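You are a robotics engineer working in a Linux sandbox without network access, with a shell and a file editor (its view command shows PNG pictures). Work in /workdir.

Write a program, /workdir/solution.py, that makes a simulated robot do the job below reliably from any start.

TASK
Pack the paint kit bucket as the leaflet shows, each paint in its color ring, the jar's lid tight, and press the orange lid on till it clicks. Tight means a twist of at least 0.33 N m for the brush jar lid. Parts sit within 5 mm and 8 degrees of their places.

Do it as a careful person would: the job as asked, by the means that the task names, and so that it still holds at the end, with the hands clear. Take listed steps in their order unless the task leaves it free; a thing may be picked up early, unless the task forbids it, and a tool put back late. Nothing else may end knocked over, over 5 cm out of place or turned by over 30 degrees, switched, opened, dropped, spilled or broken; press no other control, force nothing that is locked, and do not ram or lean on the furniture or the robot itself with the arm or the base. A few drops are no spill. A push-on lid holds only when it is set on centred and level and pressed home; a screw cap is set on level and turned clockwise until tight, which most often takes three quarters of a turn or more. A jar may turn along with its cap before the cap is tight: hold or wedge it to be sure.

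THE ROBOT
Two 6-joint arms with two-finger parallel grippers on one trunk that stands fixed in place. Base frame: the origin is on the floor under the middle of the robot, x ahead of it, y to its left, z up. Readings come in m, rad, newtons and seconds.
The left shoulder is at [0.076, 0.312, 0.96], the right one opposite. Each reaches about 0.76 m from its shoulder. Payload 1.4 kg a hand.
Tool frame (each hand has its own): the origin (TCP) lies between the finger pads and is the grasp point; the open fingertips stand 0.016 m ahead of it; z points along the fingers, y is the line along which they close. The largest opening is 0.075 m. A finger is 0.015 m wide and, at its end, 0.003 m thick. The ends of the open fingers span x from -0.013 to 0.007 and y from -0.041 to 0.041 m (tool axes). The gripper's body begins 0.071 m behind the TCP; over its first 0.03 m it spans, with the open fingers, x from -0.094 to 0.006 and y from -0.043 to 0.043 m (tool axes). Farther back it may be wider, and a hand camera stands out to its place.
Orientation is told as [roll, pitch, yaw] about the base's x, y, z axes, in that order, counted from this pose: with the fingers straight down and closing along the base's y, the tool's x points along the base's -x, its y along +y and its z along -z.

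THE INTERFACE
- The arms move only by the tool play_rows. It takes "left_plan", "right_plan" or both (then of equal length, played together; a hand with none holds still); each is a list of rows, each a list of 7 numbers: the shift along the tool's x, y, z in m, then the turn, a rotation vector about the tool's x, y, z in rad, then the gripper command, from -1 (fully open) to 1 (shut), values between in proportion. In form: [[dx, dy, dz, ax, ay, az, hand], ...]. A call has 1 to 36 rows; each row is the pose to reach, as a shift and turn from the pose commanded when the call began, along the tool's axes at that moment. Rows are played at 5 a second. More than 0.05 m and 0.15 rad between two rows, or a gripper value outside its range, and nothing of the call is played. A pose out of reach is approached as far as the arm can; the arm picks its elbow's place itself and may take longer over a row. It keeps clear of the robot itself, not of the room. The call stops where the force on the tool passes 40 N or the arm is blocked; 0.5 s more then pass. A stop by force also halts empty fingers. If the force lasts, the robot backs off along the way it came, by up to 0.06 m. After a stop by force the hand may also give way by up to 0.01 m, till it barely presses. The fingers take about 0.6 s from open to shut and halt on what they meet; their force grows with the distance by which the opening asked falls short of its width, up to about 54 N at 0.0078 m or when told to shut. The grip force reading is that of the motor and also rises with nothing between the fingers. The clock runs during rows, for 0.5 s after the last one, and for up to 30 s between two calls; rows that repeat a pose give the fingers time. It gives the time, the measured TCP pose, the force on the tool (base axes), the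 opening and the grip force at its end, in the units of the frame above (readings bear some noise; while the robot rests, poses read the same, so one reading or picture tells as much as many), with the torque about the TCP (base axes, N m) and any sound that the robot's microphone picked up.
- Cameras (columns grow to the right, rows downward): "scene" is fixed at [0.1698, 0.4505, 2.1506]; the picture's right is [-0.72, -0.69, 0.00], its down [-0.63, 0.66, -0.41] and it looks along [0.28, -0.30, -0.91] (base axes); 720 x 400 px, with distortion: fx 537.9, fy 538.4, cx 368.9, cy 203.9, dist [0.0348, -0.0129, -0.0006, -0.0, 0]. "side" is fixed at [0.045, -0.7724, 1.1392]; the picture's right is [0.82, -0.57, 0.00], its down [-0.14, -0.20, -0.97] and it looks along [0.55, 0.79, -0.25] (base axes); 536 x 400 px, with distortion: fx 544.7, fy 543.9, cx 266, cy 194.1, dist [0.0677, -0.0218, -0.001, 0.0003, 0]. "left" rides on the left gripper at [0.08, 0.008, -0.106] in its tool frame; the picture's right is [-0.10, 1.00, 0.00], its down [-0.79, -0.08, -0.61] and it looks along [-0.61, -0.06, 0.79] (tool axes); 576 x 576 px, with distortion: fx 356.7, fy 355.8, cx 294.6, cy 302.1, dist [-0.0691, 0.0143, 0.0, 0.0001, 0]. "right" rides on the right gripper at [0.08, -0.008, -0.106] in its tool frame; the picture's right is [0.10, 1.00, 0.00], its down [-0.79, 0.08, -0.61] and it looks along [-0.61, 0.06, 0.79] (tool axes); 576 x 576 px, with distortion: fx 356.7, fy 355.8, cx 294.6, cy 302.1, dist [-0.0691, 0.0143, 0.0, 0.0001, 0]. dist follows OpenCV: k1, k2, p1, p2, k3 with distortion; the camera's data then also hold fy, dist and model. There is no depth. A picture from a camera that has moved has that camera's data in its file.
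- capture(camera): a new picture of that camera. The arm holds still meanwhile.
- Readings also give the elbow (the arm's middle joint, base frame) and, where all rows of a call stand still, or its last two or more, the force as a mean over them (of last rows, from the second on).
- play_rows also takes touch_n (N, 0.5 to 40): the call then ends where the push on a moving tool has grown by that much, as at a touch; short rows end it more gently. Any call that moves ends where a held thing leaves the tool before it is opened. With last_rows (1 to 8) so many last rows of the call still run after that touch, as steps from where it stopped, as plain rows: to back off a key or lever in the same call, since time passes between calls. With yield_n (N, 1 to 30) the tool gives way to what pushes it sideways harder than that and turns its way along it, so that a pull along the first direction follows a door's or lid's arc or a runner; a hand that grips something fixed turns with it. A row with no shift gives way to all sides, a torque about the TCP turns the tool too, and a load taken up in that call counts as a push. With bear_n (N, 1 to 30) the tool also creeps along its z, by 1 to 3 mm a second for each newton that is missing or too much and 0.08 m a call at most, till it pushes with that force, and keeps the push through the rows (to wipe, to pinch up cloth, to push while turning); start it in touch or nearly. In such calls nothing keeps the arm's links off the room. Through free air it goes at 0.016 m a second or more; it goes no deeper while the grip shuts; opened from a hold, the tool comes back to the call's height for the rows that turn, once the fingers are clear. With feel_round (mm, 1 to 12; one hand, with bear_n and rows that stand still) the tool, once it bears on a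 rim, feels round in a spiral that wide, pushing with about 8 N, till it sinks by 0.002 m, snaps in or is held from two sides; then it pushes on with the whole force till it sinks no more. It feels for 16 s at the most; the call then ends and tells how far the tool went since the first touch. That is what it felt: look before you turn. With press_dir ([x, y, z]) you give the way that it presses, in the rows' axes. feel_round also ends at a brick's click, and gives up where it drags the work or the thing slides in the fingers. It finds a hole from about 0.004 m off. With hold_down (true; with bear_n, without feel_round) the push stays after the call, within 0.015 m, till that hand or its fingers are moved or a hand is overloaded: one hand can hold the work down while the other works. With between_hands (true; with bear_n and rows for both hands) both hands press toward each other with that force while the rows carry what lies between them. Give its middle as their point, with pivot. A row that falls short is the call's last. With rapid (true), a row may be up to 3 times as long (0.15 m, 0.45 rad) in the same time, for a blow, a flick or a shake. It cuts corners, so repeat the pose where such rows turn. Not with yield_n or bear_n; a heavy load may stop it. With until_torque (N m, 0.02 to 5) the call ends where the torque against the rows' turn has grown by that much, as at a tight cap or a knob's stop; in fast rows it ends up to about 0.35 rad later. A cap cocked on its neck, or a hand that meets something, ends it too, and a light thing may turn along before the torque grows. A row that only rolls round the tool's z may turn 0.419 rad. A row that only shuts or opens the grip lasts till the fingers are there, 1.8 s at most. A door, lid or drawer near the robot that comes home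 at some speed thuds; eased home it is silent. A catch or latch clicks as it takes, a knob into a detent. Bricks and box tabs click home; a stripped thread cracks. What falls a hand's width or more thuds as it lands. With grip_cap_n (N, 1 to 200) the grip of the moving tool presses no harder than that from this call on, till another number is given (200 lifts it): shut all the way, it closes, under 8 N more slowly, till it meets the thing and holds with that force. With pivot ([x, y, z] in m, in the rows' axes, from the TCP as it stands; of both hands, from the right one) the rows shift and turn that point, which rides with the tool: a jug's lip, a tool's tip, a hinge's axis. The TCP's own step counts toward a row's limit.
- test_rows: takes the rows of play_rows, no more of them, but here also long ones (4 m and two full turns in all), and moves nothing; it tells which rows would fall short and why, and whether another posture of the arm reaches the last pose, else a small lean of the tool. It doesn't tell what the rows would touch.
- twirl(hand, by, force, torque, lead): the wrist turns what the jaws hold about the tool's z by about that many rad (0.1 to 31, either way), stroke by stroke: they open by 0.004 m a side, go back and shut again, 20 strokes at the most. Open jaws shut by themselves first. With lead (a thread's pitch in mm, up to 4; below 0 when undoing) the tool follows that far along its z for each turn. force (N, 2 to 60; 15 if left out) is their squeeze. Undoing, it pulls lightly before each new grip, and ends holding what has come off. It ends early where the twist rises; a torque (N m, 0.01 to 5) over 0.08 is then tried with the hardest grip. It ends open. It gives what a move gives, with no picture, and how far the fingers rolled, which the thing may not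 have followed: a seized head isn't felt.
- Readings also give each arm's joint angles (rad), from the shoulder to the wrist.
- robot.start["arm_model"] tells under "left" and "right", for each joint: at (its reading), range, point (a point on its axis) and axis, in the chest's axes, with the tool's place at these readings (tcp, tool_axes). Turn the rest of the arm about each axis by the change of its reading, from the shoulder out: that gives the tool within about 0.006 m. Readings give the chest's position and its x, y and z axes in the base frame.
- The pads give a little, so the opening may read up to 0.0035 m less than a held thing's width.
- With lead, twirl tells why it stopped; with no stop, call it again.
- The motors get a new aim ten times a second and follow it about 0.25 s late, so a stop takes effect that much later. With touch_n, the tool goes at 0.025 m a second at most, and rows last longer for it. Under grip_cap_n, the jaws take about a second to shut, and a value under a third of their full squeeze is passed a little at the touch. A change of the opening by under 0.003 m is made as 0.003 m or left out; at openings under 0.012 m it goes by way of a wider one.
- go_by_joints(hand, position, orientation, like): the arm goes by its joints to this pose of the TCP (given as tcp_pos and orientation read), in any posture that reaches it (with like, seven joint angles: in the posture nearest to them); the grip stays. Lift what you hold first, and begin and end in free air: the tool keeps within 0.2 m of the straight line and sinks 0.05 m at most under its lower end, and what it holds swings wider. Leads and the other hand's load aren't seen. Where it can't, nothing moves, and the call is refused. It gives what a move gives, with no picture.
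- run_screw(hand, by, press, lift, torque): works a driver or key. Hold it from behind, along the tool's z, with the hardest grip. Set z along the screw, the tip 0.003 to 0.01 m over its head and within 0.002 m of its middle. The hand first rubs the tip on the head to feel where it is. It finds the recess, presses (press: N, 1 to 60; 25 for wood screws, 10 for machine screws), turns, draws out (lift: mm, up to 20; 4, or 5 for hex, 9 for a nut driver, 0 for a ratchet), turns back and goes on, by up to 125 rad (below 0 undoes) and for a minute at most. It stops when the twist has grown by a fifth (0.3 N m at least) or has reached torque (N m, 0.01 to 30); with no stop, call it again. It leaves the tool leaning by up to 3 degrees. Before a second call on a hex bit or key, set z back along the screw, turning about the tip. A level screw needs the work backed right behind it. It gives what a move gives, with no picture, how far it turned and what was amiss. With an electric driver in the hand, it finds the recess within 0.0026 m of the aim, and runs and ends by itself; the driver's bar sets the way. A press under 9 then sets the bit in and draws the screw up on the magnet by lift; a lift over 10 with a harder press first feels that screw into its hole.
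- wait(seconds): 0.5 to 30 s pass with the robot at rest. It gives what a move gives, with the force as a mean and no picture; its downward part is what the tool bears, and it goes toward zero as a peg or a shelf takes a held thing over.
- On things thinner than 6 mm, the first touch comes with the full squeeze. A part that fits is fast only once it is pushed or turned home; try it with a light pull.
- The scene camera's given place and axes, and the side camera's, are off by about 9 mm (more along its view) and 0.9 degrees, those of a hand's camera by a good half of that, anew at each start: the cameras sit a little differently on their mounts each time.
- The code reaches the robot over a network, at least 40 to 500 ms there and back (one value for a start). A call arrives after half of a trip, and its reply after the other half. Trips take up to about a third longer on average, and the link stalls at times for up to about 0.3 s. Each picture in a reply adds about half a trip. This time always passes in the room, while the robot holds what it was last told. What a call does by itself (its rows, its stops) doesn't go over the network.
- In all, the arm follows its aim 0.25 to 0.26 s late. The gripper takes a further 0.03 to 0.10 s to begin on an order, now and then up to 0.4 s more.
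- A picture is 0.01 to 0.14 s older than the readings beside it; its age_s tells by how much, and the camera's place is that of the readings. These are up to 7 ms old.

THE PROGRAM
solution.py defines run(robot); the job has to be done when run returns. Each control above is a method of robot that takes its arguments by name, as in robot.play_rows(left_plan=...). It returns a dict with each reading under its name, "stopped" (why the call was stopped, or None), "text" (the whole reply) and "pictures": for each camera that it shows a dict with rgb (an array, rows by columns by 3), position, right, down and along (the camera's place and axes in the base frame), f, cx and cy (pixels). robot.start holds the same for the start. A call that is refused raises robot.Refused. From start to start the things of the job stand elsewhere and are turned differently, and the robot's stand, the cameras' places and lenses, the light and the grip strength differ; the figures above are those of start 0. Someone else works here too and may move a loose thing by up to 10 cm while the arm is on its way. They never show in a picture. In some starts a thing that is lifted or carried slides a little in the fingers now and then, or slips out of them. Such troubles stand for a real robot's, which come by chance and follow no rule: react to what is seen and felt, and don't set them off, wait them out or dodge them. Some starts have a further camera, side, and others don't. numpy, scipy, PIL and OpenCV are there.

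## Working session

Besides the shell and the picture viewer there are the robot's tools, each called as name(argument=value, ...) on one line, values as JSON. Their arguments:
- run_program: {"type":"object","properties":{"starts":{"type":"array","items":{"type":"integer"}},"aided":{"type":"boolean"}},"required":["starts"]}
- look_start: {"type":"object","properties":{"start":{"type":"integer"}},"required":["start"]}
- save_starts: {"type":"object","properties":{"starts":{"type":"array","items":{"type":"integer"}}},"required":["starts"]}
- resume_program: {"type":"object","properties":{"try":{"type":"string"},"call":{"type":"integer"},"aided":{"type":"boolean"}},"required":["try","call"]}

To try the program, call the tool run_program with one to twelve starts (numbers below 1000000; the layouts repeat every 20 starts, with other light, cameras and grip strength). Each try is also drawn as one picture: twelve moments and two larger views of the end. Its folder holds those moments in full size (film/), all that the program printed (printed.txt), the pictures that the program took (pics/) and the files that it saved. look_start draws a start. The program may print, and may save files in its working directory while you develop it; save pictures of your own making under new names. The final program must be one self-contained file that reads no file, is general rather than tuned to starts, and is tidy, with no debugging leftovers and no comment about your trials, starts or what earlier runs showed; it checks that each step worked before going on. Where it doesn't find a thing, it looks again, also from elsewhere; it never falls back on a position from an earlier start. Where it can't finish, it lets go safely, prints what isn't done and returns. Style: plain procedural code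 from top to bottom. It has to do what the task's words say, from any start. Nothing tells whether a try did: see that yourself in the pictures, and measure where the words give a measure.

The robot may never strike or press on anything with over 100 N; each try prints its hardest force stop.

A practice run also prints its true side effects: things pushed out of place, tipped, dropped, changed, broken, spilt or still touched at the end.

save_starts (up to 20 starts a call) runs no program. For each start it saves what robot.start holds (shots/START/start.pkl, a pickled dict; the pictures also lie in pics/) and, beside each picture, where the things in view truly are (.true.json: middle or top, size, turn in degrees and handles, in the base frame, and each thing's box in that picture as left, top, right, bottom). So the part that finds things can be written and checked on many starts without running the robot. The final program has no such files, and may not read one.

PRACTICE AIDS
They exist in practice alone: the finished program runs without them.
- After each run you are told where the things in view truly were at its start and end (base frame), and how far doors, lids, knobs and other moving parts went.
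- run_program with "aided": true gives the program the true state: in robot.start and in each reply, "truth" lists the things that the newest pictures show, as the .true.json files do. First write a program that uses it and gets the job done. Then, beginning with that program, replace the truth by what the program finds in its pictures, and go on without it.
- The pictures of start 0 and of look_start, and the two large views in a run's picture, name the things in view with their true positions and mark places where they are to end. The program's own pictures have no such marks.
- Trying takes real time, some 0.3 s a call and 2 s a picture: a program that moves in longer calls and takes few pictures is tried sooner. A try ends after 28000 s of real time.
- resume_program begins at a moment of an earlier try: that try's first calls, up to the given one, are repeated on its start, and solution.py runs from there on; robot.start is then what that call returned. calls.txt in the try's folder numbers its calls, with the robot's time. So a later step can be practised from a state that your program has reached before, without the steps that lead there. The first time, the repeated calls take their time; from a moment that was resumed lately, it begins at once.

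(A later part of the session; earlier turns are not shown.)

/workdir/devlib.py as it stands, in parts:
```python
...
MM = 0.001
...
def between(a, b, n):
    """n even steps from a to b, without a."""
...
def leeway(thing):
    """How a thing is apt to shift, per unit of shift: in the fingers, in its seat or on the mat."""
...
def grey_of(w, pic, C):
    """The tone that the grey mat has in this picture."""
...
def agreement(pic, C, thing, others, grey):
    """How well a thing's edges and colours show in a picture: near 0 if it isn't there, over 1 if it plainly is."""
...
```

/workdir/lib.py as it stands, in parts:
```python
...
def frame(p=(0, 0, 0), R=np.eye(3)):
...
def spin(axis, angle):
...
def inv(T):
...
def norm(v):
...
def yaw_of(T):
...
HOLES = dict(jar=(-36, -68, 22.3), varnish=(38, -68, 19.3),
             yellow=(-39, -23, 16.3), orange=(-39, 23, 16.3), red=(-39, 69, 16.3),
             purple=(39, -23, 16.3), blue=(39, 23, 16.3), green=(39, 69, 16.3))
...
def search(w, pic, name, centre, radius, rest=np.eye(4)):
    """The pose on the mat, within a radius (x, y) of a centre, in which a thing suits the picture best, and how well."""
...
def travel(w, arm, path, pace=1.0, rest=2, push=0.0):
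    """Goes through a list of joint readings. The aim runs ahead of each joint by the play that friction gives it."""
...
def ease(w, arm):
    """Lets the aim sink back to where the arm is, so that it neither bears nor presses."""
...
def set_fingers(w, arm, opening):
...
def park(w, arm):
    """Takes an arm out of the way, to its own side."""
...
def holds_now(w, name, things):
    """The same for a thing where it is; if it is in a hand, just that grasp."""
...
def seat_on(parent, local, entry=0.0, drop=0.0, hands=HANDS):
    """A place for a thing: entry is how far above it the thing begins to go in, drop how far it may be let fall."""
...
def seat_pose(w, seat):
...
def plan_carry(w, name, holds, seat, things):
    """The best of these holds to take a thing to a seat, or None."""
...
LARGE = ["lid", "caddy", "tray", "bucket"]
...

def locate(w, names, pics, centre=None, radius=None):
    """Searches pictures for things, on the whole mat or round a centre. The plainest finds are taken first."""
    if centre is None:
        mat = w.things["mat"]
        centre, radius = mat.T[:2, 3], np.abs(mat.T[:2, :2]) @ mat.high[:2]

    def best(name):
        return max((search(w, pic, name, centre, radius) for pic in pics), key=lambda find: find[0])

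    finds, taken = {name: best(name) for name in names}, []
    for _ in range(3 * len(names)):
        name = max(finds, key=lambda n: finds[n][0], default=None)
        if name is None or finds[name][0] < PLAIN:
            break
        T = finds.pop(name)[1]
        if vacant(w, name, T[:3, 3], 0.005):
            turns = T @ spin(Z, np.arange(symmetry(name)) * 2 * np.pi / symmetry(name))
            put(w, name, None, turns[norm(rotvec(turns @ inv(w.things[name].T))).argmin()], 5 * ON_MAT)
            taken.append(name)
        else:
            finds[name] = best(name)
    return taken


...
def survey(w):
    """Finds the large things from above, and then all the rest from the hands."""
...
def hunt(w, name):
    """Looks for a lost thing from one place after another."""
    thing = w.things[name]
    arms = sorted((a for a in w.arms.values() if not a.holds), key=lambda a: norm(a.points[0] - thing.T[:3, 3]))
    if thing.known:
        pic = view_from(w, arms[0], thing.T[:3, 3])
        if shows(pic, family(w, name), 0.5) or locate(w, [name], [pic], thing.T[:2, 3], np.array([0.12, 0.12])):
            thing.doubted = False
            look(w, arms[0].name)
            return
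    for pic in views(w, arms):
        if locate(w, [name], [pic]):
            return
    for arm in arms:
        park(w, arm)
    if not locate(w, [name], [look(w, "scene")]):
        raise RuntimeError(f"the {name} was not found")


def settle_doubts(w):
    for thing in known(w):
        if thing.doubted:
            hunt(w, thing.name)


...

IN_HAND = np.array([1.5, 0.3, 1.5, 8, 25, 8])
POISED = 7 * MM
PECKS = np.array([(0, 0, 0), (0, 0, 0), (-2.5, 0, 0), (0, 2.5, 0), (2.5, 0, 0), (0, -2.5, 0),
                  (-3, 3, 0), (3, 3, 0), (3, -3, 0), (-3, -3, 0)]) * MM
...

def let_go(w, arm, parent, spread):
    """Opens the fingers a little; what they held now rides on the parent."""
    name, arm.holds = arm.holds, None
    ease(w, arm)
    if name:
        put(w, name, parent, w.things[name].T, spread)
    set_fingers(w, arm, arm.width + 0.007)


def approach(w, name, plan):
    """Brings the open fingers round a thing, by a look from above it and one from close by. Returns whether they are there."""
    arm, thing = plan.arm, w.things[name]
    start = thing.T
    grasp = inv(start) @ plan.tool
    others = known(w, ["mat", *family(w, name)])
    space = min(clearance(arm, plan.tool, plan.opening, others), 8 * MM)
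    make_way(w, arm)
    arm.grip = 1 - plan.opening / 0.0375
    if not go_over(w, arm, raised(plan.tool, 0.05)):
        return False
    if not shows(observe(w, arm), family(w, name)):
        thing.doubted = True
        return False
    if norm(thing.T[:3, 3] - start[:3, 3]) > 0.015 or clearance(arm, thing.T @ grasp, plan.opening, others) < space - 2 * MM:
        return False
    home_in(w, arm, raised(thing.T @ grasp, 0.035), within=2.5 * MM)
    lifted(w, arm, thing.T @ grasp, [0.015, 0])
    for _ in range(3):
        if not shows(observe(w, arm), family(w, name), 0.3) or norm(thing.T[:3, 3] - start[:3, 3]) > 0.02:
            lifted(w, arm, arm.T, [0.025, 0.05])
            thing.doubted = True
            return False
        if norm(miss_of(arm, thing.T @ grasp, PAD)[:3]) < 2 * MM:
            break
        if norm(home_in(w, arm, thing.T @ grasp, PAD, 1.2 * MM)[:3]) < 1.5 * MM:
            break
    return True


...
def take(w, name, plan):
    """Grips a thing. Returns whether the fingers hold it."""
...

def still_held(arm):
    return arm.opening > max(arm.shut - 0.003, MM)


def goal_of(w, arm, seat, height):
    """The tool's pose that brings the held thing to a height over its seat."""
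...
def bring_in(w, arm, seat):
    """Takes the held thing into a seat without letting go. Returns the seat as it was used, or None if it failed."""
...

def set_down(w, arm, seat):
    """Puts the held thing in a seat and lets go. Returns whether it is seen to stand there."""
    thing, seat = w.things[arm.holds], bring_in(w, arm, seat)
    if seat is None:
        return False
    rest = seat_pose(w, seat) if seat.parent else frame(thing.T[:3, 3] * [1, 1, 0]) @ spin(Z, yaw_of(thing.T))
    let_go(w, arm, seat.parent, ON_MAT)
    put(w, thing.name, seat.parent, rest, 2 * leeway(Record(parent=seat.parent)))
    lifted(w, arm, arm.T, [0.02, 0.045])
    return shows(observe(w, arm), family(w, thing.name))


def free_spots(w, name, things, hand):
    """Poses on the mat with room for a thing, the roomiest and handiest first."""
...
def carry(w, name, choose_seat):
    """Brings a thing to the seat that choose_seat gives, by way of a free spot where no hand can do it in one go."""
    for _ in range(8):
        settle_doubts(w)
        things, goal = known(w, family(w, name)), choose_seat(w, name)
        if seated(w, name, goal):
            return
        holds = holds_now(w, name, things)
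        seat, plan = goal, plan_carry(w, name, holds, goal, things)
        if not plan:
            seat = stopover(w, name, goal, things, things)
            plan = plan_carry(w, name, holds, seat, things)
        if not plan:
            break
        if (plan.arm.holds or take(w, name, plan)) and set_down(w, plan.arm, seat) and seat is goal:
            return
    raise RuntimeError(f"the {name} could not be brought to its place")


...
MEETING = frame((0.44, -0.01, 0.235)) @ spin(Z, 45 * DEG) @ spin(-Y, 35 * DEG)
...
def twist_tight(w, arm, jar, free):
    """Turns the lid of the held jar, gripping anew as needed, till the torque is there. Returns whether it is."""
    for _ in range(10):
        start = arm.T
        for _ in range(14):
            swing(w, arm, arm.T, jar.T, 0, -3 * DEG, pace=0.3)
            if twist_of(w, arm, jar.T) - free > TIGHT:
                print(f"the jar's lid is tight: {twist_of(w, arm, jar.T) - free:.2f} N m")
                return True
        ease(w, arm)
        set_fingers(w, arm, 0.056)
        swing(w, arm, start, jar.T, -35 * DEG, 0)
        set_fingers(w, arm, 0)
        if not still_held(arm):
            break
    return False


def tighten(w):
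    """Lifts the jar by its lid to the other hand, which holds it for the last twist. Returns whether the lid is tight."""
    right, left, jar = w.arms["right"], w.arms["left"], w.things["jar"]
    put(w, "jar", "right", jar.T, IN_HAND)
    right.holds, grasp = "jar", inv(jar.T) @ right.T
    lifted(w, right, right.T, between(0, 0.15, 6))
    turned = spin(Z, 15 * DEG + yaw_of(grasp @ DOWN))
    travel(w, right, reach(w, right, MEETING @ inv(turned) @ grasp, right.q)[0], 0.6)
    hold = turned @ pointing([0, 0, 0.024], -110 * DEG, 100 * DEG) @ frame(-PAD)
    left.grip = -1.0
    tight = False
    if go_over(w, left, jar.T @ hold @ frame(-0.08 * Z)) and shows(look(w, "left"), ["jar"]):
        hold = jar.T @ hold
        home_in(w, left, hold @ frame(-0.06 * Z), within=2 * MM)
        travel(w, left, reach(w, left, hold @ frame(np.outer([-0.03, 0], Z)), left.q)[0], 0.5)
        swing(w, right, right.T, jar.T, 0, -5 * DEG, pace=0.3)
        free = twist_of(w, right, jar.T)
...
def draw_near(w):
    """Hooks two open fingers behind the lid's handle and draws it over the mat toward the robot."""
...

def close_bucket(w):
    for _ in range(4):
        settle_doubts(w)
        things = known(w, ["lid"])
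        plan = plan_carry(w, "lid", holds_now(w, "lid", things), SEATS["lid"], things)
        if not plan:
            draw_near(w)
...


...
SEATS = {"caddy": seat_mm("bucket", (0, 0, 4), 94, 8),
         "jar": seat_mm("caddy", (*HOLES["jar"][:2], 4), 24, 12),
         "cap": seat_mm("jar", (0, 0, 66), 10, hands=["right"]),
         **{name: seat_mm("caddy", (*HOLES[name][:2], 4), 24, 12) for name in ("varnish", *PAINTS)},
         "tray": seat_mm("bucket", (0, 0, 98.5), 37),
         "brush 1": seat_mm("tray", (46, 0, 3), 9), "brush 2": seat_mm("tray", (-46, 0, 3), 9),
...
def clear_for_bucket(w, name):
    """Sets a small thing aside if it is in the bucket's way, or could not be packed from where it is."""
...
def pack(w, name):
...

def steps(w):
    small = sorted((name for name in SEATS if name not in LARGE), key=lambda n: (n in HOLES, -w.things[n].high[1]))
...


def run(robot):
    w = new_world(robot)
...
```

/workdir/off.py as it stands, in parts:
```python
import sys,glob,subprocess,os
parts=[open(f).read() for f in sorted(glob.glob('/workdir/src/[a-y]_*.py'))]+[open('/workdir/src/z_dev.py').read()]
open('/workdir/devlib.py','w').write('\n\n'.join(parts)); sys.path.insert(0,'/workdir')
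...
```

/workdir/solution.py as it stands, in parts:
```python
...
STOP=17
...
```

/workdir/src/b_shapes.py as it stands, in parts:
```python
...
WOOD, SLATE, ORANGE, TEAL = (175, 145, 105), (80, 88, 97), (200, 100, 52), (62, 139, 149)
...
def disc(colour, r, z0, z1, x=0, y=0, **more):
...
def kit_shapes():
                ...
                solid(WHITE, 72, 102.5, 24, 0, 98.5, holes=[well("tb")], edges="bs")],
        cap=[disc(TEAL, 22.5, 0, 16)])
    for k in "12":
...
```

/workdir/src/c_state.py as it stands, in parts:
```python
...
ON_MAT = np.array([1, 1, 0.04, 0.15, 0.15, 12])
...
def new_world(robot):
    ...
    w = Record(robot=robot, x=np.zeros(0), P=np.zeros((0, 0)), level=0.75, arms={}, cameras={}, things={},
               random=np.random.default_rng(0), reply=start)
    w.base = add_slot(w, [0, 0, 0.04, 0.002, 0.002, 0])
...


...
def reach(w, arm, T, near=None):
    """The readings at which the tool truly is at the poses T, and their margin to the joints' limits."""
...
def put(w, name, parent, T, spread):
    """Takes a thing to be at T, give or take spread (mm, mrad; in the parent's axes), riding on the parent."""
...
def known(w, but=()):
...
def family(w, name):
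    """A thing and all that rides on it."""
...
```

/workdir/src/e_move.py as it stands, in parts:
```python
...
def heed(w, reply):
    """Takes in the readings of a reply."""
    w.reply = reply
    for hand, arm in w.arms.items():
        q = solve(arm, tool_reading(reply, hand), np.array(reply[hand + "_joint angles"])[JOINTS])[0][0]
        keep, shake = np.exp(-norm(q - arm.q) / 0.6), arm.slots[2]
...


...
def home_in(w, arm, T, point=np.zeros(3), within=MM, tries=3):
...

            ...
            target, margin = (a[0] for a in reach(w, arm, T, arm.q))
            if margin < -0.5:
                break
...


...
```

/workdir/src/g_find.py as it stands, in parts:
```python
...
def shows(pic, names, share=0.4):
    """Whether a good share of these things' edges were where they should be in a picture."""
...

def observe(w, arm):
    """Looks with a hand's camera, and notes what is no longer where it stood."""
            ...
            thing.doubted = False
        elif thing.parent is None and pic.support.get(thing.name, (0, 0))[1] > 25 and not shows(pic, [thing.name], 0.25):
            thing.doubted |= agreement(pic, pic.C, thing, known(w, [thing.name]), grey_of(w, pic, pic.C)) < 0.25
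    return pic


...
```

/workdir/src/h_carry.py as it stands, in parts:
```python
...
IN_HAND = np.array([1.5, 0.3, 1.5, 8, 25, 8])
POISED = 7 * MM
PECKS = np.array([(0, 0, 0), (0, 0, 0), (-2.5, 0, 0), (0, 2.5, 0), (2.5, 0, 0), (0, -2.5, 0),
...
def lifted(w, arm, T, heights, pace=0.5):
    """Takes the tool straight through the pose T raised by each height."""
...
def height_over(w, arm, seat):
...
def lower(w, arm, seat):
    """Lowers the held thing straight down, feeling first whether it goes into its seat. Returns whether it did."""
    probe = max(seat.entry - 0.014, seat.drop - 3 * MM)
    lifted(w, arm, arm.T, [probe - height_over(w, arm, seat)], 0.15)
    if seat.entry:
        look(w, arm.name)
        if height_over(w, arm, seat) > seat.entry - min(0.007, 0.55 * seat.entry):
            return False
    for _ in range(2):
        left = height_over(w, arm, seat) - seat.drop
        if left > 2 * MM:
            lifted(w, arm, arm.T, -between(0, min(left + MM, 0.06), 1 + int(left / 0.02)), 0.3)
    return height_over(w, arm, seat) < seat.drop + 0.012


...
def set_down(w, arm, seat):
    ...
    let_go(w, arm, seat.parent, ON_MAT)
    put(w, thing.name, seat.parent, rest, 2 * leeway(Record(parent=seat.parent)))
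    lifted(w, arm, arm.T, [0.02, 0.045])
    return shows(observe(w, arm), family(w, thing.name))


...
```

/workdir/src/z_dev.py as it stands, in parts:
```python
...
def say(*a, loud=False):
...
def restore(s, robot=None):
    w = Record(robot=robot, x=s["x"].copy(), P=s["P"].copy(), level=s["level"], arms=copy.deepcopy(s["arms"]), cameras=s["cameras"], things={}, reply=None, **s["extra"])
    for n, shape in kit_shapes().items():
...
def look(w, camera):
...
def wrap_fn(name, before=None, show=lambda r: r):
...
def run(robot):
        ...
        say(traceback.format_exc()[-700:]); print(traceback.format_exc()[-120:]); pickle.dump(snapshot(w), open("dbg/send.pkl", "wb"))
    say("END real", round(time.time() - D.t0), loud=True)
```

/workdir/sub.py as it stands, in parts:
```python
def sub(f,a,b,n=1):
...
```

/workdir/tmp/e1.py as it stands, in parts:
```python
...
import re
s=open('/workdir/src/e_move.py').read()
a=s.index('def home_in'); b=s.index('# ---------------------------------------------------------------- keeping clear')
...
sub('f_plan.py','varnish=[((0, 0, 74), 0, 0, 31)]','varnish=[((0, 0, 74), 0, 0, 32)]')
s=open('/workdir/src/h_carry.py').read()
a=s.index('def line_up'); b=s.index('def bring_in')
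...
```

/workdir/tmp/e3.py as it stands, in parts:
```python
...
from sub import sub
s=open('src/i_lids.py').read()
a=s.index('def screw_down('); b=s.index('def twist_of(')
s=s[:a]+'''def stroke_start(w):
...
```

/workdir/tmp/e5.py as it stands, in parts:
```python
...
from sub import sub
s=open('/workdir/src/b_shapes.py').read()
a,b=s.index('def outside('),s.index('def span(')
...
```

```bash
cd /workdir; cat sub.py; python - <<'E'
from sub import sub
sub('src/e_move.py','if margin < -0.5:','if margin < 0.02:')
sub('src/b_shapes.py','cap=[disc(TEAL, 22.5, 0, 16)])','cap=[disc(TEAL, 22.5, 0, 15, edges="bs"), disc(TEAL, 22, 15, 16, edges="t")])')
sub('src/e_move.py','''    w.reply = reply
''','''    w.reply = reply
    w.clicks += any(line.startswith("heard") and ("snap" in line or "click" in line) for line in reply["text"].splitlines())
''')
sub('src/c_state.py','random=np.random.default_rng(0), reply=start)','random=np.random.default_rng(0), reply=start, clicks=0)')
sub('src/z_dev.py','reply=None, **s["extra"])','reply=None, **{"clicks": 0, **s["extra"]})')
sub('src/h_carry.py','''    probe = max(seat.entry - 0.014, seat.drop - 3 * MM)
    lifted(w, arm, arm.T, [probe - height_over(w, arm, seat)], 0.15)
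    if seat.entry:
        look(w, arm.name)
        if height_over(w, arm, seat) > seat.entry - min(0.007, 0.55 * seat.entry):
            return False
    for _ in range(2):
        left = height_over(w, arm, seat) - seat.drop
        if left > 2 * MM:
            lifted(w, arm, arm.T, -between(0, min(left + MM, 0.06), 1 + int(left / 0.02)), 0.3)
''','''    def sinks(depth, need):
        lifted(w, arm, arm.T, [max(seat.entry - depth, seat.drop - 3 * MM) - height_over(w, arm, seat)], 0.06)
        if depth > 0.01:
            look(w, arm.name)
        return height_over(w, arm, seat) < seat.entry - need

    if seat.entry and not (sinks(0.009, 0.004) and sinks(0.016, min(0.007, 0.55 * seat.entry))):
        return False
    for _ in range(2):
        left = height_over(w, arm, seat) - seat.drop
        if left > 2 * MM:
            lifted(w, arm, arm.T, -between(0, min(left + 2 * MM, 0.06), 1 + int(left / 0.02)), 0.3 if seat.entry else 0.15)
''')
sub('src/h_carry.py','''    put(w, thing.name, seat.parent, rest, 2 * leeway(Record(parent=seat.parent)))
    lifted(w, arm, arm.T, [0.02, 0.045])
    return shows(observe(w, arm), family(w, thing.name))
''','''    put(w, thing.name, seat.parent, rest, IN_SEAT if seat.parent else 2 * ON_MAT)
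    lifted(w, arm, arm.T, [0.02, 0.045])
    thing.doubted = missing(w, observe(w, arm), thing)
    return not thing.doubted
''')
sub('src/h_carry.py','''POISED =''','''IN_SEAT = np.array([1.2, 1.2, 0.4, 12, 12, 24])
POISED =''')
sub('src/g_find.py','''def observe(w, arm):''','''def missing(w, pic, thing):
    """Whether a picture shows plainly that a thing is not where it should be."""
    if pic.support.get(thing.name, (0, 0))[1] <= 25 or shows(pic, [thing.name], 0.25):
        return False
    return agreement(pic, pic.C, thing, known(w, [thing.name]), grey_of(w, pic, pic.C)) < 0.25


def observe(w, arm):''')
sub('src/g_find.py','''        elif thing.parent is None and pic.support.get(thing.name, (0, 0))[1] > 25 and not shows(pic, [thing.name], 0.25):
            thing.doubted |= agreement(pic, pic.C, thing, known(w, [thing.name]), grey_of(w, pic, pic.C)) < 0.25
''','''        elif thing.parent is None and missing(w, pic, thing):
            thing.doubted = True
''')
E
sed -n 1,30p src/g_find.py >/dev/null; cat off.py; cat lg
```

```text
def sub(f,a,b,n=1):
    f='/workdir/src/'+f if '/' not in f else f
    s=open(f).read(); assert s.count(a)>=1,(f,a); open(f,'w').write(s.replace(a,b) if n==0 else s.replace(a,b,n))
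import sys,glob,subprocess,os
parts=[open(f).read() for f in sorted(glob.glob('/workdir/src/[a-y]_*.py'))]+[open('/workdir/src/z_dev.py').read()]
open('/workdir/devlib.py','w').write('\n\n'.join(parts)); sys.path.insert(0,'/workdir')
from devlib import *
import devlib
def rundir(run,s=''): return sorted(glob.glob(f'/workdir/runs/{run:03d}_start{s}*'))[0]
def load(run,key,s=''):
    return restore(pickle.load(open(f'{rundir(run,s)}/dbg/s{key}.pkl','rb')))
def loadpic(run,n,s=''):
    S=pickle.load(open(f'{rundir(run,s)}/dbg/p{n:03d}.pkl','rb')); S['P']=S['P'].astype(float); w=restore(S); D.truth=S['truth']
    p=dict(S['picture']); p['rgb']=cv2.imdecode(p['rgb'],1); return w,prepare(w,S['camera'],p)
def save(ims,cols=3):
    h=max(i.shape[0] for i in ims); w=max(i.shape[1] for i in ims); ims=[np.pad(i,((0,h-i.shape[0]),(0,w-i.shape[1]),(0,0))) for i in ims]
    cols=min(cols,len(ims)); ims+=[ims[0]*0]*(-len(ims)%cols)
    cv2.imwrite('/workdir/tmp/a.png',np.vstack([np.hstack(ims[i:i+cols]) for i in range(0,len(ims),cols)])[...,::-1])
#!/bin/bash
# lg run [start] -> log
cat /workdir/runs/$(printf %03d $1)_start$2*/dbg/log.txt | sed 's/ low: |/ |/; s/ low:$//; s/  */ /g; s/\[ /[/g'
```

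```bash
cd /workdir; python - <<'E'
from sub import sub
import re
sub('src/g_find.py','''def locate(w, names, pics, centre=None, radius=None):''','''def rests_of(thing):
    """How a thing may rest on the mat: upright, or on its side too if it is a bottle that was lost."""
    side = frame(thing.high[0] * Z) @ spin(X, np.pi / 2) @ frame(-thing.high[2] / 2 * Z)
    return [np.eye(4), side] if thing.known and thing.name in HOLES else [np.eye(4)]


def locate(w, names, pics, centre=None, radius=None):''')
sub('src/g_find.py','''        return max((search(w, pic, name, centre, radius) for pic in pics), key=lambda find: find[0])''',
'''        return max((search(w, pic, name, centre, radius, rest) for pic in pics for rest in rests_of(w.things[name])),
                   key=lambda find: find[0])''')
sub('src/g_find.py','''        if shows(pic, family(w, name), 0.5) or locate(w, [name], [pic], thing.T[:2, 3], np.array([0.12, 0.12])):''',
'''        there = shows(pic, family(w, name), 0.3 if thing.parent else 0.5)
        if there or locate(w, [name], [pic], thing.T[:2, 3], np.array([0.12, 0.12])):''')
sub('src/g_find.py','''def settle_doubts(w):
''','''def upright(T):
    """The pose on the mat under T."""
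    return frame(T[:3, 3] * [1, 1, 0]) @ spin(Z, yaw_of(T))


def still_held(arm):
    return arm.opening > max(arm.shut - 0.003, MM)


def check_grips(w):
    """Notes a thing that has left the fingers. It is to be looked for under the hand."""
    for arm in w.arms.values():
        if arm.holds and not still_held(arm):
            thing, seat, arm.holds = w.things[arm.holds], SEATS.get(arm.holds), None
            if seat and norm((seat_pose(w, seat) - thing.T)[:2, 3]) < 0.012:
                put(w, thing.name, seat.parent, seat_pose(w, seat), IN_SEAT)
            else:
                put(w, thing.name, None, upright(thing.T), 5 * ON_MAT)
            thing.doubted = True


def settle_doubts(w):
    check_grips(w)
''')
sub('src/h_carry.py','''def still_held(arm):
    return arm.opening > max(arm.shut - 0.003, MM)


''','')
sub('src/h_carry.py','''IN_HAND = np.array([1.5, 0.3, 1.5, 8, 25, 8])
IN_SEAT = np.array([1.2, 1.2, 0.4, 12, 12, 24])
''','')
sub('src/c_state.py','''SHAKE =''','''IN_HAND = np.array([1.5, 0.3, 1.5, 8, 25, 8])
IN_SEAT = np.array([1.2, 1.2, 0.4, 12, 12, 24])
SHAKE =''')
sub('src/h_carry.py','''    rest = seat_pose(w, seat) if seat.parent else frame(thing.T[:3, 3] * [1, 1, 0]) @ spin(Z, yaw_of(thing.T))
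    let_go(w, arm, seat.parent, ON_MAT)
    put(w, thing.name, seat.parent, rest, IN_SEAT if seat.parent else 2 * ON_MAT)
    lifted(w, arm, arm.T, [0.02, 0.045])
    thing.doubted = missing(w, observe(w, arm), thing)
    return not thing.doubted
''','''    return let_go(w, arm, seat)
''')
sub('src/h_carry.py','''    thing, seat = w.things[arm.holds], bring_in(w, arm, seat)
    if seat is None:
        return False
    return let_go(w, arm, seat)
''','''    seat = bring_in(w, arm, seat)
    return seat is not None and let_go(w, arm, seat)
''')
s=open('src/h_carry.py').read()
a=s.index('def let_go'); b=s.index('def approach'); s=s[:a]+s[b:]
s=s.replace('def set_down(','''def let_go(w, arm, seat):
    """Opens the fingers a little and lifts them off. Returns whether what they held is seen to stay in the seat."""
    thing, arm.holds = w.things[arm.holds], None
    if seat.parent:
        put(w, thing.name, seat.parent, seat_pose(w, seat), IN_SEAT)
    else:
        put(w, thing.name, None, upright(thing.T), 2 * ON_MAT)
    ease(w, arm)
    set_fingers(w, arm, arm.width + 0.007)
    lifted(w, arm, arm.T, [0.02, 0.045])
    thing.doubted = missing(w, observe(w, arm), thing)
    return not thing.doubted


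def set_down(''')
s=s.replace('''    for _ in range(8):
        settle_doubts''','''    for _ in range(10):
        settle_doubts''').replace('set_down(w, plan.arm, seat) and seat is goal:','set_down(w, plan.arm, seat) and seat is goal and not seat.parent:')
open('src/h_carry.py','w').write(s)

s=open('src/i_lids.py').read()
s=s[:s.index('def close_bucket')]+'''def press_home(w, arm):
    """Sets the held lid on the bucket and presses harder and harder. Returns whether it clicked."""
    clicks = w.clicks
    if bring_in(w, arm, SEATS["lid"]):
        for push in (8, 14, 20, 25, 30, 35):
            if w.clicks == clicks:
                travel(w, arm, [arm.q], push=push)
        ease(w, arm)
    return w.clicks > clicks


def close_bucket(w):
    for _ in range(7):
        settle_doubts(w)
        things = known(w, ["lid"])
        plan = plan_carry(w, "lid", holds_now(w, "lid", things), SEATS["lid"], things)
        if plan and (plan.arm.holds or take(w, "lid", plan)) and press_home(w, plan.arm):
            let_go(w, plan.arm, SEATS["lid"])
            return
        if not plan and w.things["lid"].parent is None:
            draw_near(w)
    raise RuntimeError("the bucket's lid did not click")
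'''
s=s.replace('''    lifted(w, right, right.T, between(0, 0.15, 6))
''','''    if not lifted(w, right, right.T, between(0, 0.15, 6)):
        return False
''').replace('''    travel(w, right, reach(w, right, MEETING @ inv(turned) @ grasp, right.q)[0], 0.6)
''','''    if not travel(w, right, reach(w, right, MEETING @ inv(turned) @ grasp, right.q)[0], 0.6):
        return False
''')
open('src/i_lids.py','w').write(s)

s=open('src/j_job.py').read()
s=s[:s.index('def steps')]+'''def small_things(w):
    return sorted((name for name in SEATS if name not in LARGE), key=lambda n: (n in HOLES, -w.things[n].high[1]))


def withdraw(w):
    """Puts down what the hands still hold, on a free spot or else where they are, and takes them out of the way."""
    check_grips(w)
    for arm in w.arms.values():
        for spot in free_spots(w, arm.holds, known(w, family(w, arm.holds)), arm.name)[:3] if arm.holds else ():
            if arm.holds:
                set_down(w, arm, seat_on(None, spot))
        while arm.holds:
            height = arm.T[2, 3]
            lifted(w, arm, arm.T, [-0.012], 0.15)
            if arm.T[2, 3] > height - 5 * MM:
                let_go(w, arm, seat_on(None, np.eye(4)))
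        park(w, arm)


def run(robot):
    w, todo = new_world(robot), ["bucket", *SEATS]
    try:
        survey(w)
        for name in small_things(w):
            clear_for_bucket(w, name)
        while todo:
            pack(w, todo[0])
            todo.pop(0)
        print("the kit is packed and its lid has clicked")
    except (RuntimeError, ValueError, robot.Refused) as trouble:
        print(f"stopped, as {trouble}; not done: {', '.join(todo)}")
    withdraw(w)
'''
open('src/j_job.py','w').write(s)
sub('src/z_dev.py','def run(robot):','''wrap_fn("press_home")
_check_grips = check_grips
def check_grips(w):
    for a in w.arms.values():
        if a.holds and not still_held(a): say(f"NOTE LOST {a.holds} at {w.things[a.holds].T[:3, 3] * 1e3}")
    _check_grips(w)
def steps(w):
    return [(clear_for_bucket, name) for name in small_things(w)] + [(pack, name) for name in ("bucket", *SEATS)]
def run(robot):''')
sub('src/z_dev.py','''    say("END real"''','''    if STOP == 99: withdraw(w)
    say("END real"''')
E
grep -n "let_go" src/*.py; python build.py dev VERB=1 && python -c "
import ast;ast.parse(open('/workdir/solution.py').read())" && python -m pyflakes lib.py 2>&1 | head
```

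```text
src/h_carry.py:162:def let_go(w, arm, seat):
src/h_carry.py:179:    return seat is not None and let_go(w, arm, seat)
src/i_lids.py:150:            let_go(w, plan.arm, SEATS["lid"])
src/j_job.py:72:                let_go(w, arm, seat_on(None, np.eye(4)))
python3.13: No module named pyflakes
```

run_program(starts=[5,6,7,8,9,10], aided=true)

```text
start 5: the program ran to its end; ended at 4215 s after 2121 calls; force stops 1, the hardest at 40 N; side effects: none; picture: runs/036_start5/film.png
truly, at the start (base frame, m): paint caddy middle [0.505, -0.29, 0.791], turned -90.0 degrees; travel paint middle [0.455, 0.253, 0.79], turned -16.0 degrees; travel paint middle [0.525, 0.385, 0.79], turned 95.0 degrees; travel paint middle [0.455, 0.385, 0.79], turned -90.0 degrees; travel paint middle [0.525, 0.253, 0.79], turned 169.0 degrees; travel paint middle [0.455, 0.187, 0.79], turned 21.0 degrees; travel paint middle [0.455, 0.319, 0.79], turned -53.0 degrees; varnish bottle middle [0.525, 0.319, 0.79], turned -10.0 degrees; brush jar middle [0.525, 0.187, 0.787], turned -90.0 degrees; brush tray middle [0.68, -0.295, 0.766], turned -90.0 degrees; short foam brush middle [0.445, -0.01, 0.757], turned -90.0 degrees; sponge dauber middle [0.45, -0.14, 0.764], turned -90.0 degrees; short foam brush middle [0.5, -0.01, 0.757], turned -90.0 degrees; sponge dauber middle [0.515, -0.14, 0.764], turned -90.0 degrees; brush jar lid middle [0.455, 0.13, 0.757], turned -90.0 degrees; paint kit lid middle [0.665, 0.285, 0.768], turned -90.0 degrees
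truly, at the end (base frame, m): paint caddy middle [0.458, -0.055, 0.795], turned -94.0 degrees; travel paint middle [0.423, 0.017, 0.798], turned -127.0 degrees; travel paint middle [0.421, -0.027, 0.798], turned -13.0 degrees; travel paint middle [0.416, -0.074, 0.798], turned 163.0 degrees; travel paint middle [0.502, 0.011, 0.798], turned 177.0 degrees; travel paint middle [0.499, -0.036, 0.798], turned -54.0 degrees; travel paint middle [0.494, -0.079, 0.798], turned -103.0 degrees; varnish bottle middle [0.491, -0.126, 0.798], turned -76.0 degrees; brush jar middle [0.417, -0.12, 0.795], turned -180.0 degrees; brush tray middle [0.458, -0.053, 0.864], turned -95.0 degrees; short foam brush middle [0.506, -0.058, 0.859], turned -95.0 degrees; sponge dauber middle [0.454, -0.119, 0.866], turned -83.0 degrees; short foam brush middle [0.413, -0.051, 0.859], turned -95.0 degrees; sponge dauber middle [0.463, 0.013, 0.866], turned -129.0 degrees; brush jar lid middle [0.417, -0.12, 0.829], turned 178.0 degrees; paint kit lid middle [0.458, -0.053, 0.893], turned -95.0 degrees
the jar's lid is tight: 0.57 N m
[2121 4215s] END real 5250

start 6: the program ran to its end; ended at 2464 s after 1202 calls; force stops 1, the hardest at 40 N; side effects: none; picture: runs/036_start6/film.png
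truly, at the start (base frame, m): paint caddy middle [0.505, -0.29, 0.791], turned -90.0 degrees; travel paint middle [0.455, 0.253, 0.79], turned -16.0 degrees; travel paint middle [0.525, 0.385, 0.79], turned 95.0 degrees; travel paint middle [0.455, 0.385, 0.79], turned -90.0 degrees; travel paint middle [0.525, 0.253, 0.79], turned 169.0 degrees; travel paint middle [0.455, 0.187, 0.79], turned 21.0 degrees; travel paint middle [0.455, 0.319, 0.79], turned -53.0 degrees; varnish bottle middle [0.525, 0.319, 0.79], turned -10.0 degrees; brush jar middle [0.525, 0.187, 0.787], turned -90.0 degrees; brush tray middle [0.68, -0.295, 0.766], turned -90.0 degrees; short foam brush middle [0.445, -0.01, 0.757], turned -90.0 degrees; sponge dauber middle [0.45, -0.14, 0.764], turned -90.0 degrees; short foam brush middle [0.5, -0.01, 0.757], turned -90.0 degrees; sponge dauber middle [0.515, -0.14, 0.764], turned -90.0 degrees; brush jar lid middle [0.455, 0.13, 0.757], turned -90.0 degrees; paint kit lid middle [0.665, 0.285, 0.768], turned -90.0 degrees
truly, at the end (base frame, m): paint caddy middle [0.471, -0.063, 0.795], turned -80.0 degrees; travel paint middle [0.421, -0.002, 0.798], turned -111.0 degrees; travel paint middle [0.428, -0.046, 0.798], turned -19.0 degrees; travel paint middle [0.437, -0.093, 0.798], turned 60.0 degrees; travel paint middle [0.497, 0.012, 0.798], turned -166.0 degrees; travel paint middle [0.506, -0.035, 0.798], turned -45.0 degrees; travel paint middle [0.512, -0.079, 0.798], turned -90.0 degrees; varnish bottle middle [0.52, -0.124, 0.798], turned -41.0 degrees; brush jar middle [0.448, -0.136, 0.795], turned 71.0 degrees; brush tray middle [0.472, -0.062, 0.864], turned -79.0 degrees; short foam brush middle [0.458, -0.432, 0.757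], turned -180.0 degrees; sponge dauber middle [0.413, 0.128, 0.764], turned -44.0 degrees; short foam brush middle [0.52, -0.055, 0.859], turned -79.0 degrees; sponge dauber middle [0.409, -0.351, 0.764], turned -48.0 degrees; brush jar lid middle [0.448, -0.136, 0.829], turned -136.0 degrees; paint kit lid middle [0.665, 0.285, 0.768], turned -90.0 degrees
the jar's lid is tight: 0.56 N m
(f"no way was found to bring the {name} to its place")
RuntimeError: no way was found to bring the brush 1 to its place

[1202 2463s] END real 3101

start 7: the program ran to its end; ended at 784 s after 342 calls; force stops 0; side effects: none; picture: runs/036_start7/film.png
truly, at the start (base frame, m): paint caddy middle [0.505, -0.29, 0.791], turned -90.0 degrees; travel paint middle [0.455, 0.253, 0.79], turned -16.0 degrees; travel paint middle [0.525, 0.385, 0.79], turned 95.0 degrees; travel paint middle [0.455, 0.385, 0.79], turned -90.0 degrees; travel paint middle [0.525, 0.253, 0.79], turned 169.0 degrees; travel paint middle [0.455, 0.187, 0.79], turned 21.0 degrees; travel paint middle [0.455, 0.319, 0.79], turned -53.0 degrees; varnish bottle middle [0.525, 0.319, 0.79], turned -10.0 degrees; brush jar middle [0.525, 0.187, 0.787], turned -90.0 degrees; brush tray middle [0.68, -0.295, 0.766], turned -90.0 degrees; short foam brush middle [0.445, -0.01, 0.757], turned -90.0 degrees; sponge dauber middle [0.45, -0.14, 0.764], turned -90.0 degrees; short foam brush middle [0.5, -0.01, 0.757], turned -90.0 degrees; sponge dauber middle [0.515, -0.14, 0.764], turned -90.0 degrees; brush jar lid middle [0.455, 0.13, 0.757], turned -90.0 degrees; paint kit lid middle [0.665, 0.285, 0.768], turned -90.0 degrees
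truly, at the end (base frame, m): paint caddy middle [0.487, -0.061, 0.795], turned -88.0 degrees; travel paint middle [0.455, 0.253, 0.79], turned -16.0 degrees; travel paint middle [0.525, 0.385, 0.79], turned 95.0 degrees; travel paint middle [0.455, 0.385, 0.79], turned -90.0 degrees; travel paint middle [0.525, 0.253, 0.79], turned 169.0 degrees; travel paint middle [0.455, 0.187, 0.79], turned 21.0 degrees; travel paint middle [0.455, 0.319, 0.79], turned -53.0 degrees; varnish bottle middle [0.525, 0.319, 0.79], turned -10.0 degrees; brush jar middle [0.453, -0.132, 0.795], turned 126.0 degrees; brush tray middle [0.68, -0.295, 0.766], turned -90.0 degrees; short foam brush middle [0.413, -0.325, 0.757], turned -90.0 degrees; sponge dauber middle [0.412, -0.171, 0.764], turned -90.0 degrees; short foam brush middle [0.456, -0.429, 0.757], turned -179.0 degrees; sponge dauber middle [0.414, 0.142, 0.764], turned -122.0 degrees; brush jar lid middle [0.453, -0.132, 0.831], turned 174.0 degrees; paint kit lid middle [0.665, 0.285, 0.768], turned -90.0 degrees
, line 1660, in close_jar
    raise RuntimeError("the jar's lid is not tight")
RuntimeError: the jar's lid is not tight

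[342 784s] END real 896

start 8: the program ran to its end; ended at 1603 s after 729 calls; force stops 0; side effects: kit tray is still touched; picture: runs/036_start8/film.png
truly, at the start (base frame, m): paint caddy middle [0.505, -0.29, 0.791], turned -90.0 degrees; travel paint middle [0.455, 0.253, 0.79], turned -16.0 degrees; travel paint middle [0.525, 0.385, 0.79], turned 95.0 degrees; travel paint middle [0.455, 0.385, 0.79], turned -90.0 degrees; travel paint middle [0.525, 0.253, 0.79], turned 169.0 degrees; travel paint middle [0.455, 0.187, 0.79], turned 21.0 degrees; travel paint middle [0.455, 0.319, 0.79], turned -53.0 degrees; varnish bottle middle [0.525, 0.319, 0.79], turned -10.0 degrees; brush jar middle [0.525, 0.187, 0.787], turned -90.0 degrees; brush tray middle [0.68, -0.295, 0.766], turned -90.0 degrees; short foam brush middle [0.445, -0.01, 0.757], turned -90.0 degrees; sponge dauber middle [0.45, -0.14, 0.764], turned -90.0 degrees; short foam brush middle [0.5, -0.01, 0.757], turned -90.0 degrees; sponge dauber middle [0.515, -0.14, 0.764], turned -90.0 degrees; brush jar lid middle [0.455, 0.13, 0.757], turned -90.0 degrees; paint kit lid middle [0.665, 0.285, 0.768], turned -90.0 degrees
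truly, at the end (base frame, m): paint caddy middle [0.456, -0.028, 0.795], turned -87.0 degrees; travel paint middle [0.414, 0.038, 0.798], turned -64.0 degrees; travel paint middle [0.416, -0.006, 0.798], turned -13.0 degrees; travel paint middle [0.418, -0.052, 0.798], turned 165.0 degrees; travel paint middle [0.492, 0.042, 0.798], turned -52.0 degrees; travel paint middle [0.492, -0.005, 0.798], turned -56.0 degrees; travel paint middle [0.496, -0.048, 0.798], turned -93.0 degrees; varnish bottle middle [0.498, -0.095, 0.798], turned -54.0 degrees; brush jar middle [0.424, -0.097, 0.795], turned 141.0 degrees; brush tray middle [0.306, -0.458, 0.986], turned 151.0 degrees; short foam brush middle [0.409, -0.239, 0.757], turned -90.0 degrees; sponge dauber middle [0.595, -0.177, 0.764], turned -85.0 degrees; short foam brush middle [0.281, -0.496, 0.983], turned 151.0 degrees; sponge dauber middle [0.415, -0.382, 0.764], turned 4.0 degrees; brush jar lid middle [0.424, -0.097, 0.829], turned -97.0 degrees; paint kit lid middle [0.665, 0.285, 0.768], turned -90.0 degrees
the jar's lid is tight: 0.57 N m
ntimeError(f"the {name} could not be brought to its place")
RuntimeError: the brush 2 could not be brought to its place

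[729 1602s] END real 1862

start 9: the program ran to its end; ended at 2321 s after 1279 calls; force stops 1, the hardest at 40 N; side effects: none; picture: runs/036_start9/film.png
truly, at the start (base frame, m): paint caddy middle [0.505, -0.29, 0.791], turned -90.0 degrees; travel paint middle [0.455, 0.253, 0.79], turned -16.0 degrees; travel paint middle [0.525, 0.385, 0.79], turned 95.0 degrees; travel paint middle [0.455, 0.385, 0.79], turned -90.0 degrees; travel paint middle [0.525, 0.253, 0.79], turned 169.0 degrees; travel paint middle [0.455, 0.187, 0.79], turned 21.0 degrees; travel paint middle [0.455, 0.319, 0.79], turned -53.0 degrees; varnish bottle middle [0.525, 0.319, 0.79], turned -10.0 degrees; brush jar middle [0.525, 0.187, 0.787], turned -90.0 degrees; brush tray middle [0.68, -0.295, 0.766], turned -90.0 degrees; short foam brush middle [0.445, -0.01, 0.757], turned -90.0 degrees; sponge dauber middle [0.45, -0.14, 0.764], turned -90.0 degrees; short foam brush middle [0.5, -0.01, 0.757], turned -90.0 degrees; sponge dauber middle [0.515, -0.14, 0.764], turned -90.0 degrees; brush jar lid middle [0.455, 0.13, 0.757], turned -90.0 degrees; paint kit lid middle [0.665, 0.285, 0.768], turned -90.0 degrees
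truly, at the end (base frame, m): paint caddy middle [0.463, -0.04, 0.795], turned -89.0 degrees; travel paint middle [0.455, 0.253, 0.79], turned -16.0 degrees; travel paint middle [0.525, 0.385, 0.79], turned 95.0 degrees; travel paint middle [0.455, 0.385, 0.79], turned -90.0 degrees; travel paint middle [0.525, 0.253, 0.79], turned 169.0 degrees; travel paint middle [0.455, 0.187, 0.79], turned 21.0 degrees; travel paint middle [0.455, 0.319, 0.79], turned -53.0 degrees; varnish bottle middle [0.525, 0.319, 0.79], turned -10.0 degrees; brush jar middle [0.471, 0.129, 0.787], turned -79.0 degrees; brush tray middle [0.68, -0.295, 0.766], turned -90.0 degrees; short foam brush middle [0.45, -0.429, 0.757], turned 180.0 degrees; sponge dauber middle [0.41, -0.382, 0.764], turned -32.0 degrees; short foam brush middle [0.411, -0.254, 0.757], turned -91.0 degrees; sponge dauber middle [0.409, 0.127, 0.764], turned -56.0 degrees; brush jar lid middle [0.582, -0.419, 0.757], turned -107.0 degrees; paint kit lid middle [0.665, 0.285, 0.768], turned -90.0 degrees
e RuntimeError(f"the {name} could not be brought to its place")
RuntimeError: the jar could not be brought to its place

[1279 2321s] END real 2854

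start 10: the program ran to its end; ended at 1554 s after 778 calls; force stops 0; side effects: none; picture: runs/036_start10/film.png
truly, at the start (base frame, m): paint caddy middle [0.505, -0.29, 0.791], turned -90.0 degrees; travel paint middle [0.455, 0.253, 0.79], turned -16.0 degrees; travel paint middle [0.525, 0.385, 0.79], turned 95.0 degrees; travel paint middle [0.455, 0.385, 0.79], turned -90.0 degrees; travel paint middle [0.525, 0.253, 0.79], turned 169.0 degrees; travel paint middle [0.455, 0.187, 0.79], turned 21.0 degrees; travel paint middle [0.455, 0.319, 0.79], turned -53.0 degrees; varnish bottle middle [0.525, 0.319, 0.79], turned -10.0 degrees; brush jar middle [0.525, 0.187, 0.787], turned -90.0 degrees; brush tray middle [0.68, -0.295, 0.766], turned -90.0 degrees; short foam brush middle [0.445, -0.01, 0.757], turned -90.0 degrees; sponge dauber middle [0.45, -0.14, 0.764], turned -90.0 degrees; short foam brush middle [0.5, -0.01, 0.757], turned -90.0 degrees; sponge dauber middle [0.515, -0.14, 0.764], turned -90.0 degrees; brush jar lid middle [0.455, 0.13, 0.757], turned -90.0 degrees; paint kit lid middle [0.665, 0.285, 0.768], turned -90.0 degrees
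truly, at the end (base frame, m): paint caddy middle [0.453, -0.034, 0.795], turned -88.0 degrees; travel paint middle [0.412, 0.033, 0.798], turned -55.0 degrees; travel paint middle [0.413, -0.012, 0.798], turned -4.0 degrees; travel paint middle [0.416, -0.059, 0.798], turned 168.0 degrees; travel paint middle [0.49, 0.035, 0.798], turned -170.0 degrees; travel paint middle [0.492, -0.011, 0.798], turned -55.0 degrees; travel paint middle [0.492, -0.055, 0.798], turned -99.0 degrees; varnish bottle middle [0.493, -0.102, 0.798], turned -90.0 degrees; brush jar middle [0.419, -0.103, 0.795], turned -163.0 degrees; brush tray middle [0.568, -0.133, 0.823], turned -156.0 degrees; short foam brush middle [0.407, -0.033, 0.847], turned -88.0 degrees; sponge dauber middle [0.413, -0.393, 0.764], turned -91.0 degrees; short foam brush middle [0.412, -0.262, 0.757], turned -90.0 degrees; sponge dauber middle [0.45, 0.033, 0.796], turned -117.0 degrees; brush jar lid middle [0.419, -0.103, 0.829], turned 164.0 degrees; paint kit lid middle [0.665, 0.285, 0.768], turned -90.0 degrees
the jar's lid is tight: 0.62 N m
on.py", line 1286, in hunt
    raise RuntimeError(f"the {name} was not found")
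RuntimeError: the dauber 1 was not found

[778 1554s] END real 1835
```

```bash
cd /workdir; ./sm 36; awk 'NR%12==1' tmp/mon.txt | head -20
```

```text
#### /workdir/runs/036_start10

0 brush 1 [11] R8/89 ->(461 -430) v 
1 brush 2 [29] R21/91 ->(416 -262) v 
2 cap [63] R30/59 ->(581 -432) v 
3 dauber 1 [87] R30/27 ->(426 144) v 
4 dauber 2 [107] R8/1 ->(421 -396) v 
13 bucket [126] L37/-1 ->(455 -30) v 
14 caddy [150] R30/90 v 
15 jar [177] L30/-7 v 
16 cap [208] R10/-120 v screw_down tighten xv 
17 varnish [379] L37/6 v 
18 yellow [413] L22/-1 v 
19 orange [440] L22/-3 v 
20 red [464] L0/-4 v 
21 purple [489] L30/2 v 
22 blue [523] L30/2 v 
23 green [545] L22/-4 v 
24 tray [575] R37/-1 xxxSET-FAIL[622] hunt bucket xxv 
25 brush 1 [668] R22/1 v 
26 brush 2 [693] R0/90 TAKE-FAIL[697] hunt brush 2 R8/5 TAKE-FAIL[704] hunt brush 2 R8/6 v 
27 dauber 1 [735] L15/0 v SET-FAIL[763] hunt dauber 1 END real 1835 
RuntimeError: the dauber 1 was not found
#### /workdir/runs/036_start5

0 brush 1 [10] R8/89 ->(462 -428) v 
1 brush 2 [32] R21/90 {play_rows {} stopped in row 1 (right hand): the force on the tool passed its limit at 40} TAKE-FAIL[53] R21/91 ->(416 -262) v 
2 cap [82] R30/49 ->(587 -432) v 
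3 dauber 1 [105] R30/34 ->(425 144) v 
4 dauber 2 [127] R8/2 ->(420 -382) v 
13 bucket [147] L37/-1 ->(455 -30) v 
14 caddy [171] R15/90 v 
15 jar [198] L30/3 xxxxxxxxxxSET-FAIL[324] xxxxxxxxxxSET-FAIL[450] xxxxxxxxxxSET-FAIL[589] xxxxxxxxxxSET-FAIL[735] xxxxxxxxxxSET-FAIL[884] xxxxxxxxxxSET-FAIL[1004] xxxxxxxxxv 
16 cap [1162] R10/-120 xxxxxxxxxxSET-FAIL[1296] xxxxxxxxxxSET-FAIL[1398] v screw_down tighten v 
17 varnish [1548] L37/2 v 
18 yellow [1588] L22/-3 v 
19 orange [1613] L30/-2 v 
20 red [1636] L8/-2 v 
21 purple [1657] L30/1 v 
22 blue [1683] L30/-5 v 
23 green [1718] L22/2 xxv 
24 tray [1765] R37/-1 xxxxxxxxxxSET-FAIL[1876] xxxxxxxSET-FAIL[1949] hunt bucket v 
25 brush 1 [1974] R15/-0 v 
26 brush 2 [2004] R0/90 v 
27 dauber 1 [2025] L15/-0 v 
28 dauber 2 [2052] R8/-0 v 
29 lid [2074] draw_near L30/-90 v {play_rows {} heard: snap} END real 5250 

#### /workdir/runs/036_start6

0 brush 1 [11] R22/89 TAKE-FAIL[14] R21/92 ->(419 -250) v 
1 brush 2 [46] R8/90 ->(461 -431) v 
2 cap [66] R30/59 ->(425 -396) v 
3 dauber 1 [88] R22/-0 ->(417 130) v 
4 dauber 2 [108] R15/-46 ->(423 -348) v 
13 bucket [127] L37/0 ->(455 -30) v 
14 caddy [153] R30/90 v 
15 jar [189] L30/-1 TAKE-FAIL[193] hunt jar L30/-1 xxv 
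16 cap [247] R0/90 xxxv {play_rows {} right hand out of reach, approached as far as the arm can: row 5 (row 5: jo} {play_rows {} right hand out of reach, approached as far as the arm can: row 4 (row 4: jo} {play_rows {} right hand out of reach, approached as far as the arm can: row 4 (row 4: jo} {play_rows {} stopped in row 2 (right hand): the force on the tool passed its limit at 40} {play_rows {} right hand out of reach, approached as far as the arm can: row 5 (row 5: jo} {play_rows {} right hand out of reach, approached as far as the arm can: row 5 (row 5: jo} screw_down tighten ->(470 -299) v R0/-0 v 
17 varnish [473] L45/-18 xxv 
18 yellow [533] L20/-80 v 
19 orange [561] L30/4 v 
20 red [588] L8/-1 v R34/128 TAKE-FAIL[628] hunt red R35/125 TAKE-FAIL[640] hunt red 
21 purple [645] L37/1 xv 
22 blue [676] L30/1 xv 
23 green [715] L22/-0 v 
24 tray [748] R45/-0 xv 
25 brush 1 [783] R30/-90 xxxxxxxxxxSET-FAIL[908] xxxxxxxxxxSET-FAIL[1065] xxxxxxxxxxSET-FAIL[1196] ERR ->(462 -296) SET-FAIL[1196] ->(462 -296) SET-FAIL[1196] ->(462 -236) SET-FAIL[1196] END real 3101 
RuntimeError: no way was found to bring the brush 1 to its place
#### /workdir/runs/036_start7

0 brush 1 [10] R15/89 ->(458 -433) v 
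1 brush 2 [35] R0/90 ->(415 -328) v 
2 cap [56] R30/61 ->(588 -425) v 
3 dauber 1 [79] R30/30 ->(417 138) v 
4 dauber 2 [99] R8/-0 ->(415 -174) v 
13 bucket [122] L37/-0 TAKE-FAIL[130] hunt bucket L37/-0 ->(455 -30) v 
14 caddy [157] R30/90 v 
15 jar [183] L30/2 xv 
16 cap [226] R22/-0 ->(469 -317) v R0/0 v {play_rows {} right hand out of reach, approached as far as the arm can: row 5 (row 5: jo} screw_down:False R1/82 TAKE-FAIL[302] hunt bucket hunt cap screw_down:False {play_rows {} right hand out of reach, approached as far as the arm can: row 7 (row 7: jo} screw_down:False screw_down:False ERR END real 896 
RuntimeError: the jar's lid is not tight
#### /workdir/runs/036_start8

0 brush 1 [11] R21/92 ->(456 -425) v 
1 brush 2 [41] R0/90 ->(411 -237) v 
2 cap [62] R30/60 ->(578 -429) v 
3 dauber 1 [83] R0/-79 ->(416 -381) v 
4 dauber 2 [104] R22/-3 ->(598 -178) v 
13 bucket [124] L37/-1 ->(455 -30) v 
14 caddy [154] R15/90 v 
15 jar [182] L30/7 xxxxxv 
16 cap [253] R10/90 v screw_down tighten v 
17 varnish [409] L30/2 v 
18 yellow [437] L22/2 v 
19 orange [465] L22/4 v 
20 red [490] L0/5 v 
21 purple [515] L30/-3 v 
22 blue [543] L30/4 v 
23 green [564] L10/89 v 
24 tray [591] R37/-0 v 
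25 brush 1 [625] R22/0 v 
26 brush 2 [651] R0/89 TAKE-FAIL[655] hunt brush 2 R0/89 TAKE-FAIL[675] hunt brush 2 R0/90 TAKE-FAIL[695] hunt brush 2 R0/93 TAKE-FAIL[715] hunt brush 2 R37/-3 TAKE-FAIL[724] hunt brush 2 ERR END real 1862 
RuntimeError: the brush 2 could not be brought to its place
#### /workdir/runs/036_start9

0 brush 1 [11] R8/91 ->(452 -426) v 
1 brush 2 [39] R21/91 {play_rows {} stopped in row 1 (right hand): the force on the tool passed its limit at 40} TAKE-FAIL[60] R21/92 ->(412 -248) v 
2 cap [89] R30/61 ->(586 -415) v 
3 dauber 1 [109] R20/130 ->(408 133) v 
4 dauber 2 [134] R8/3 TAKE-FAIL[136] hunt dauber 2 R10/-88 ->(413 -382) v 
13 bucket [161] L30/1 ->(455 -30) v 
14 caddy [185] R30/90 v 
15 jar [212] L30/-2 xxxxxxxxxxSET-FAIL[353] xxxxxxxxxxSET-FAIL[454] xxxxxxSET-FAIL[521] hunt bucket xxxxxxxxxxSET-FAIL[658] xxxxxxxxxxSET-FAIL[763] xxxxxxxxxxSET-FAIL[873] xxxxxxxxxxSET-FAIL[974] xxxxxxxxxxSET-FAIL[1089] xxxxxxxxxxSET-FAIL[1171] xxxxxxxxxxSET-FAIL[1267] ERR ->(469 134) v END real 2854 
RuntimeError: the jar could not be brought to its place
20:41:57 294 3690 0.00
20:47:57 1010 2974 2.63
20:53:57 1037 2947 0.70
20:59:57 946 3038 0.54
21:05:58 962 3021 0.56
21:11:58 946 3038 0.82
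21:17:58 716 3268 0.22
21:23:58 727 3257 0.22
21:29:58 734 3250 0.22
21:35:59 608 3376 0.04
21:41:59 491 3493 0.11
21:47:59 494 3490 0.03
21:53:59 499 3484 0.15
21:59:59 493 3491 0.09
22:05:59 492 3491 0.26
22:12:00 361 3623 0.06
22:18:00 301 3682 0.00
```

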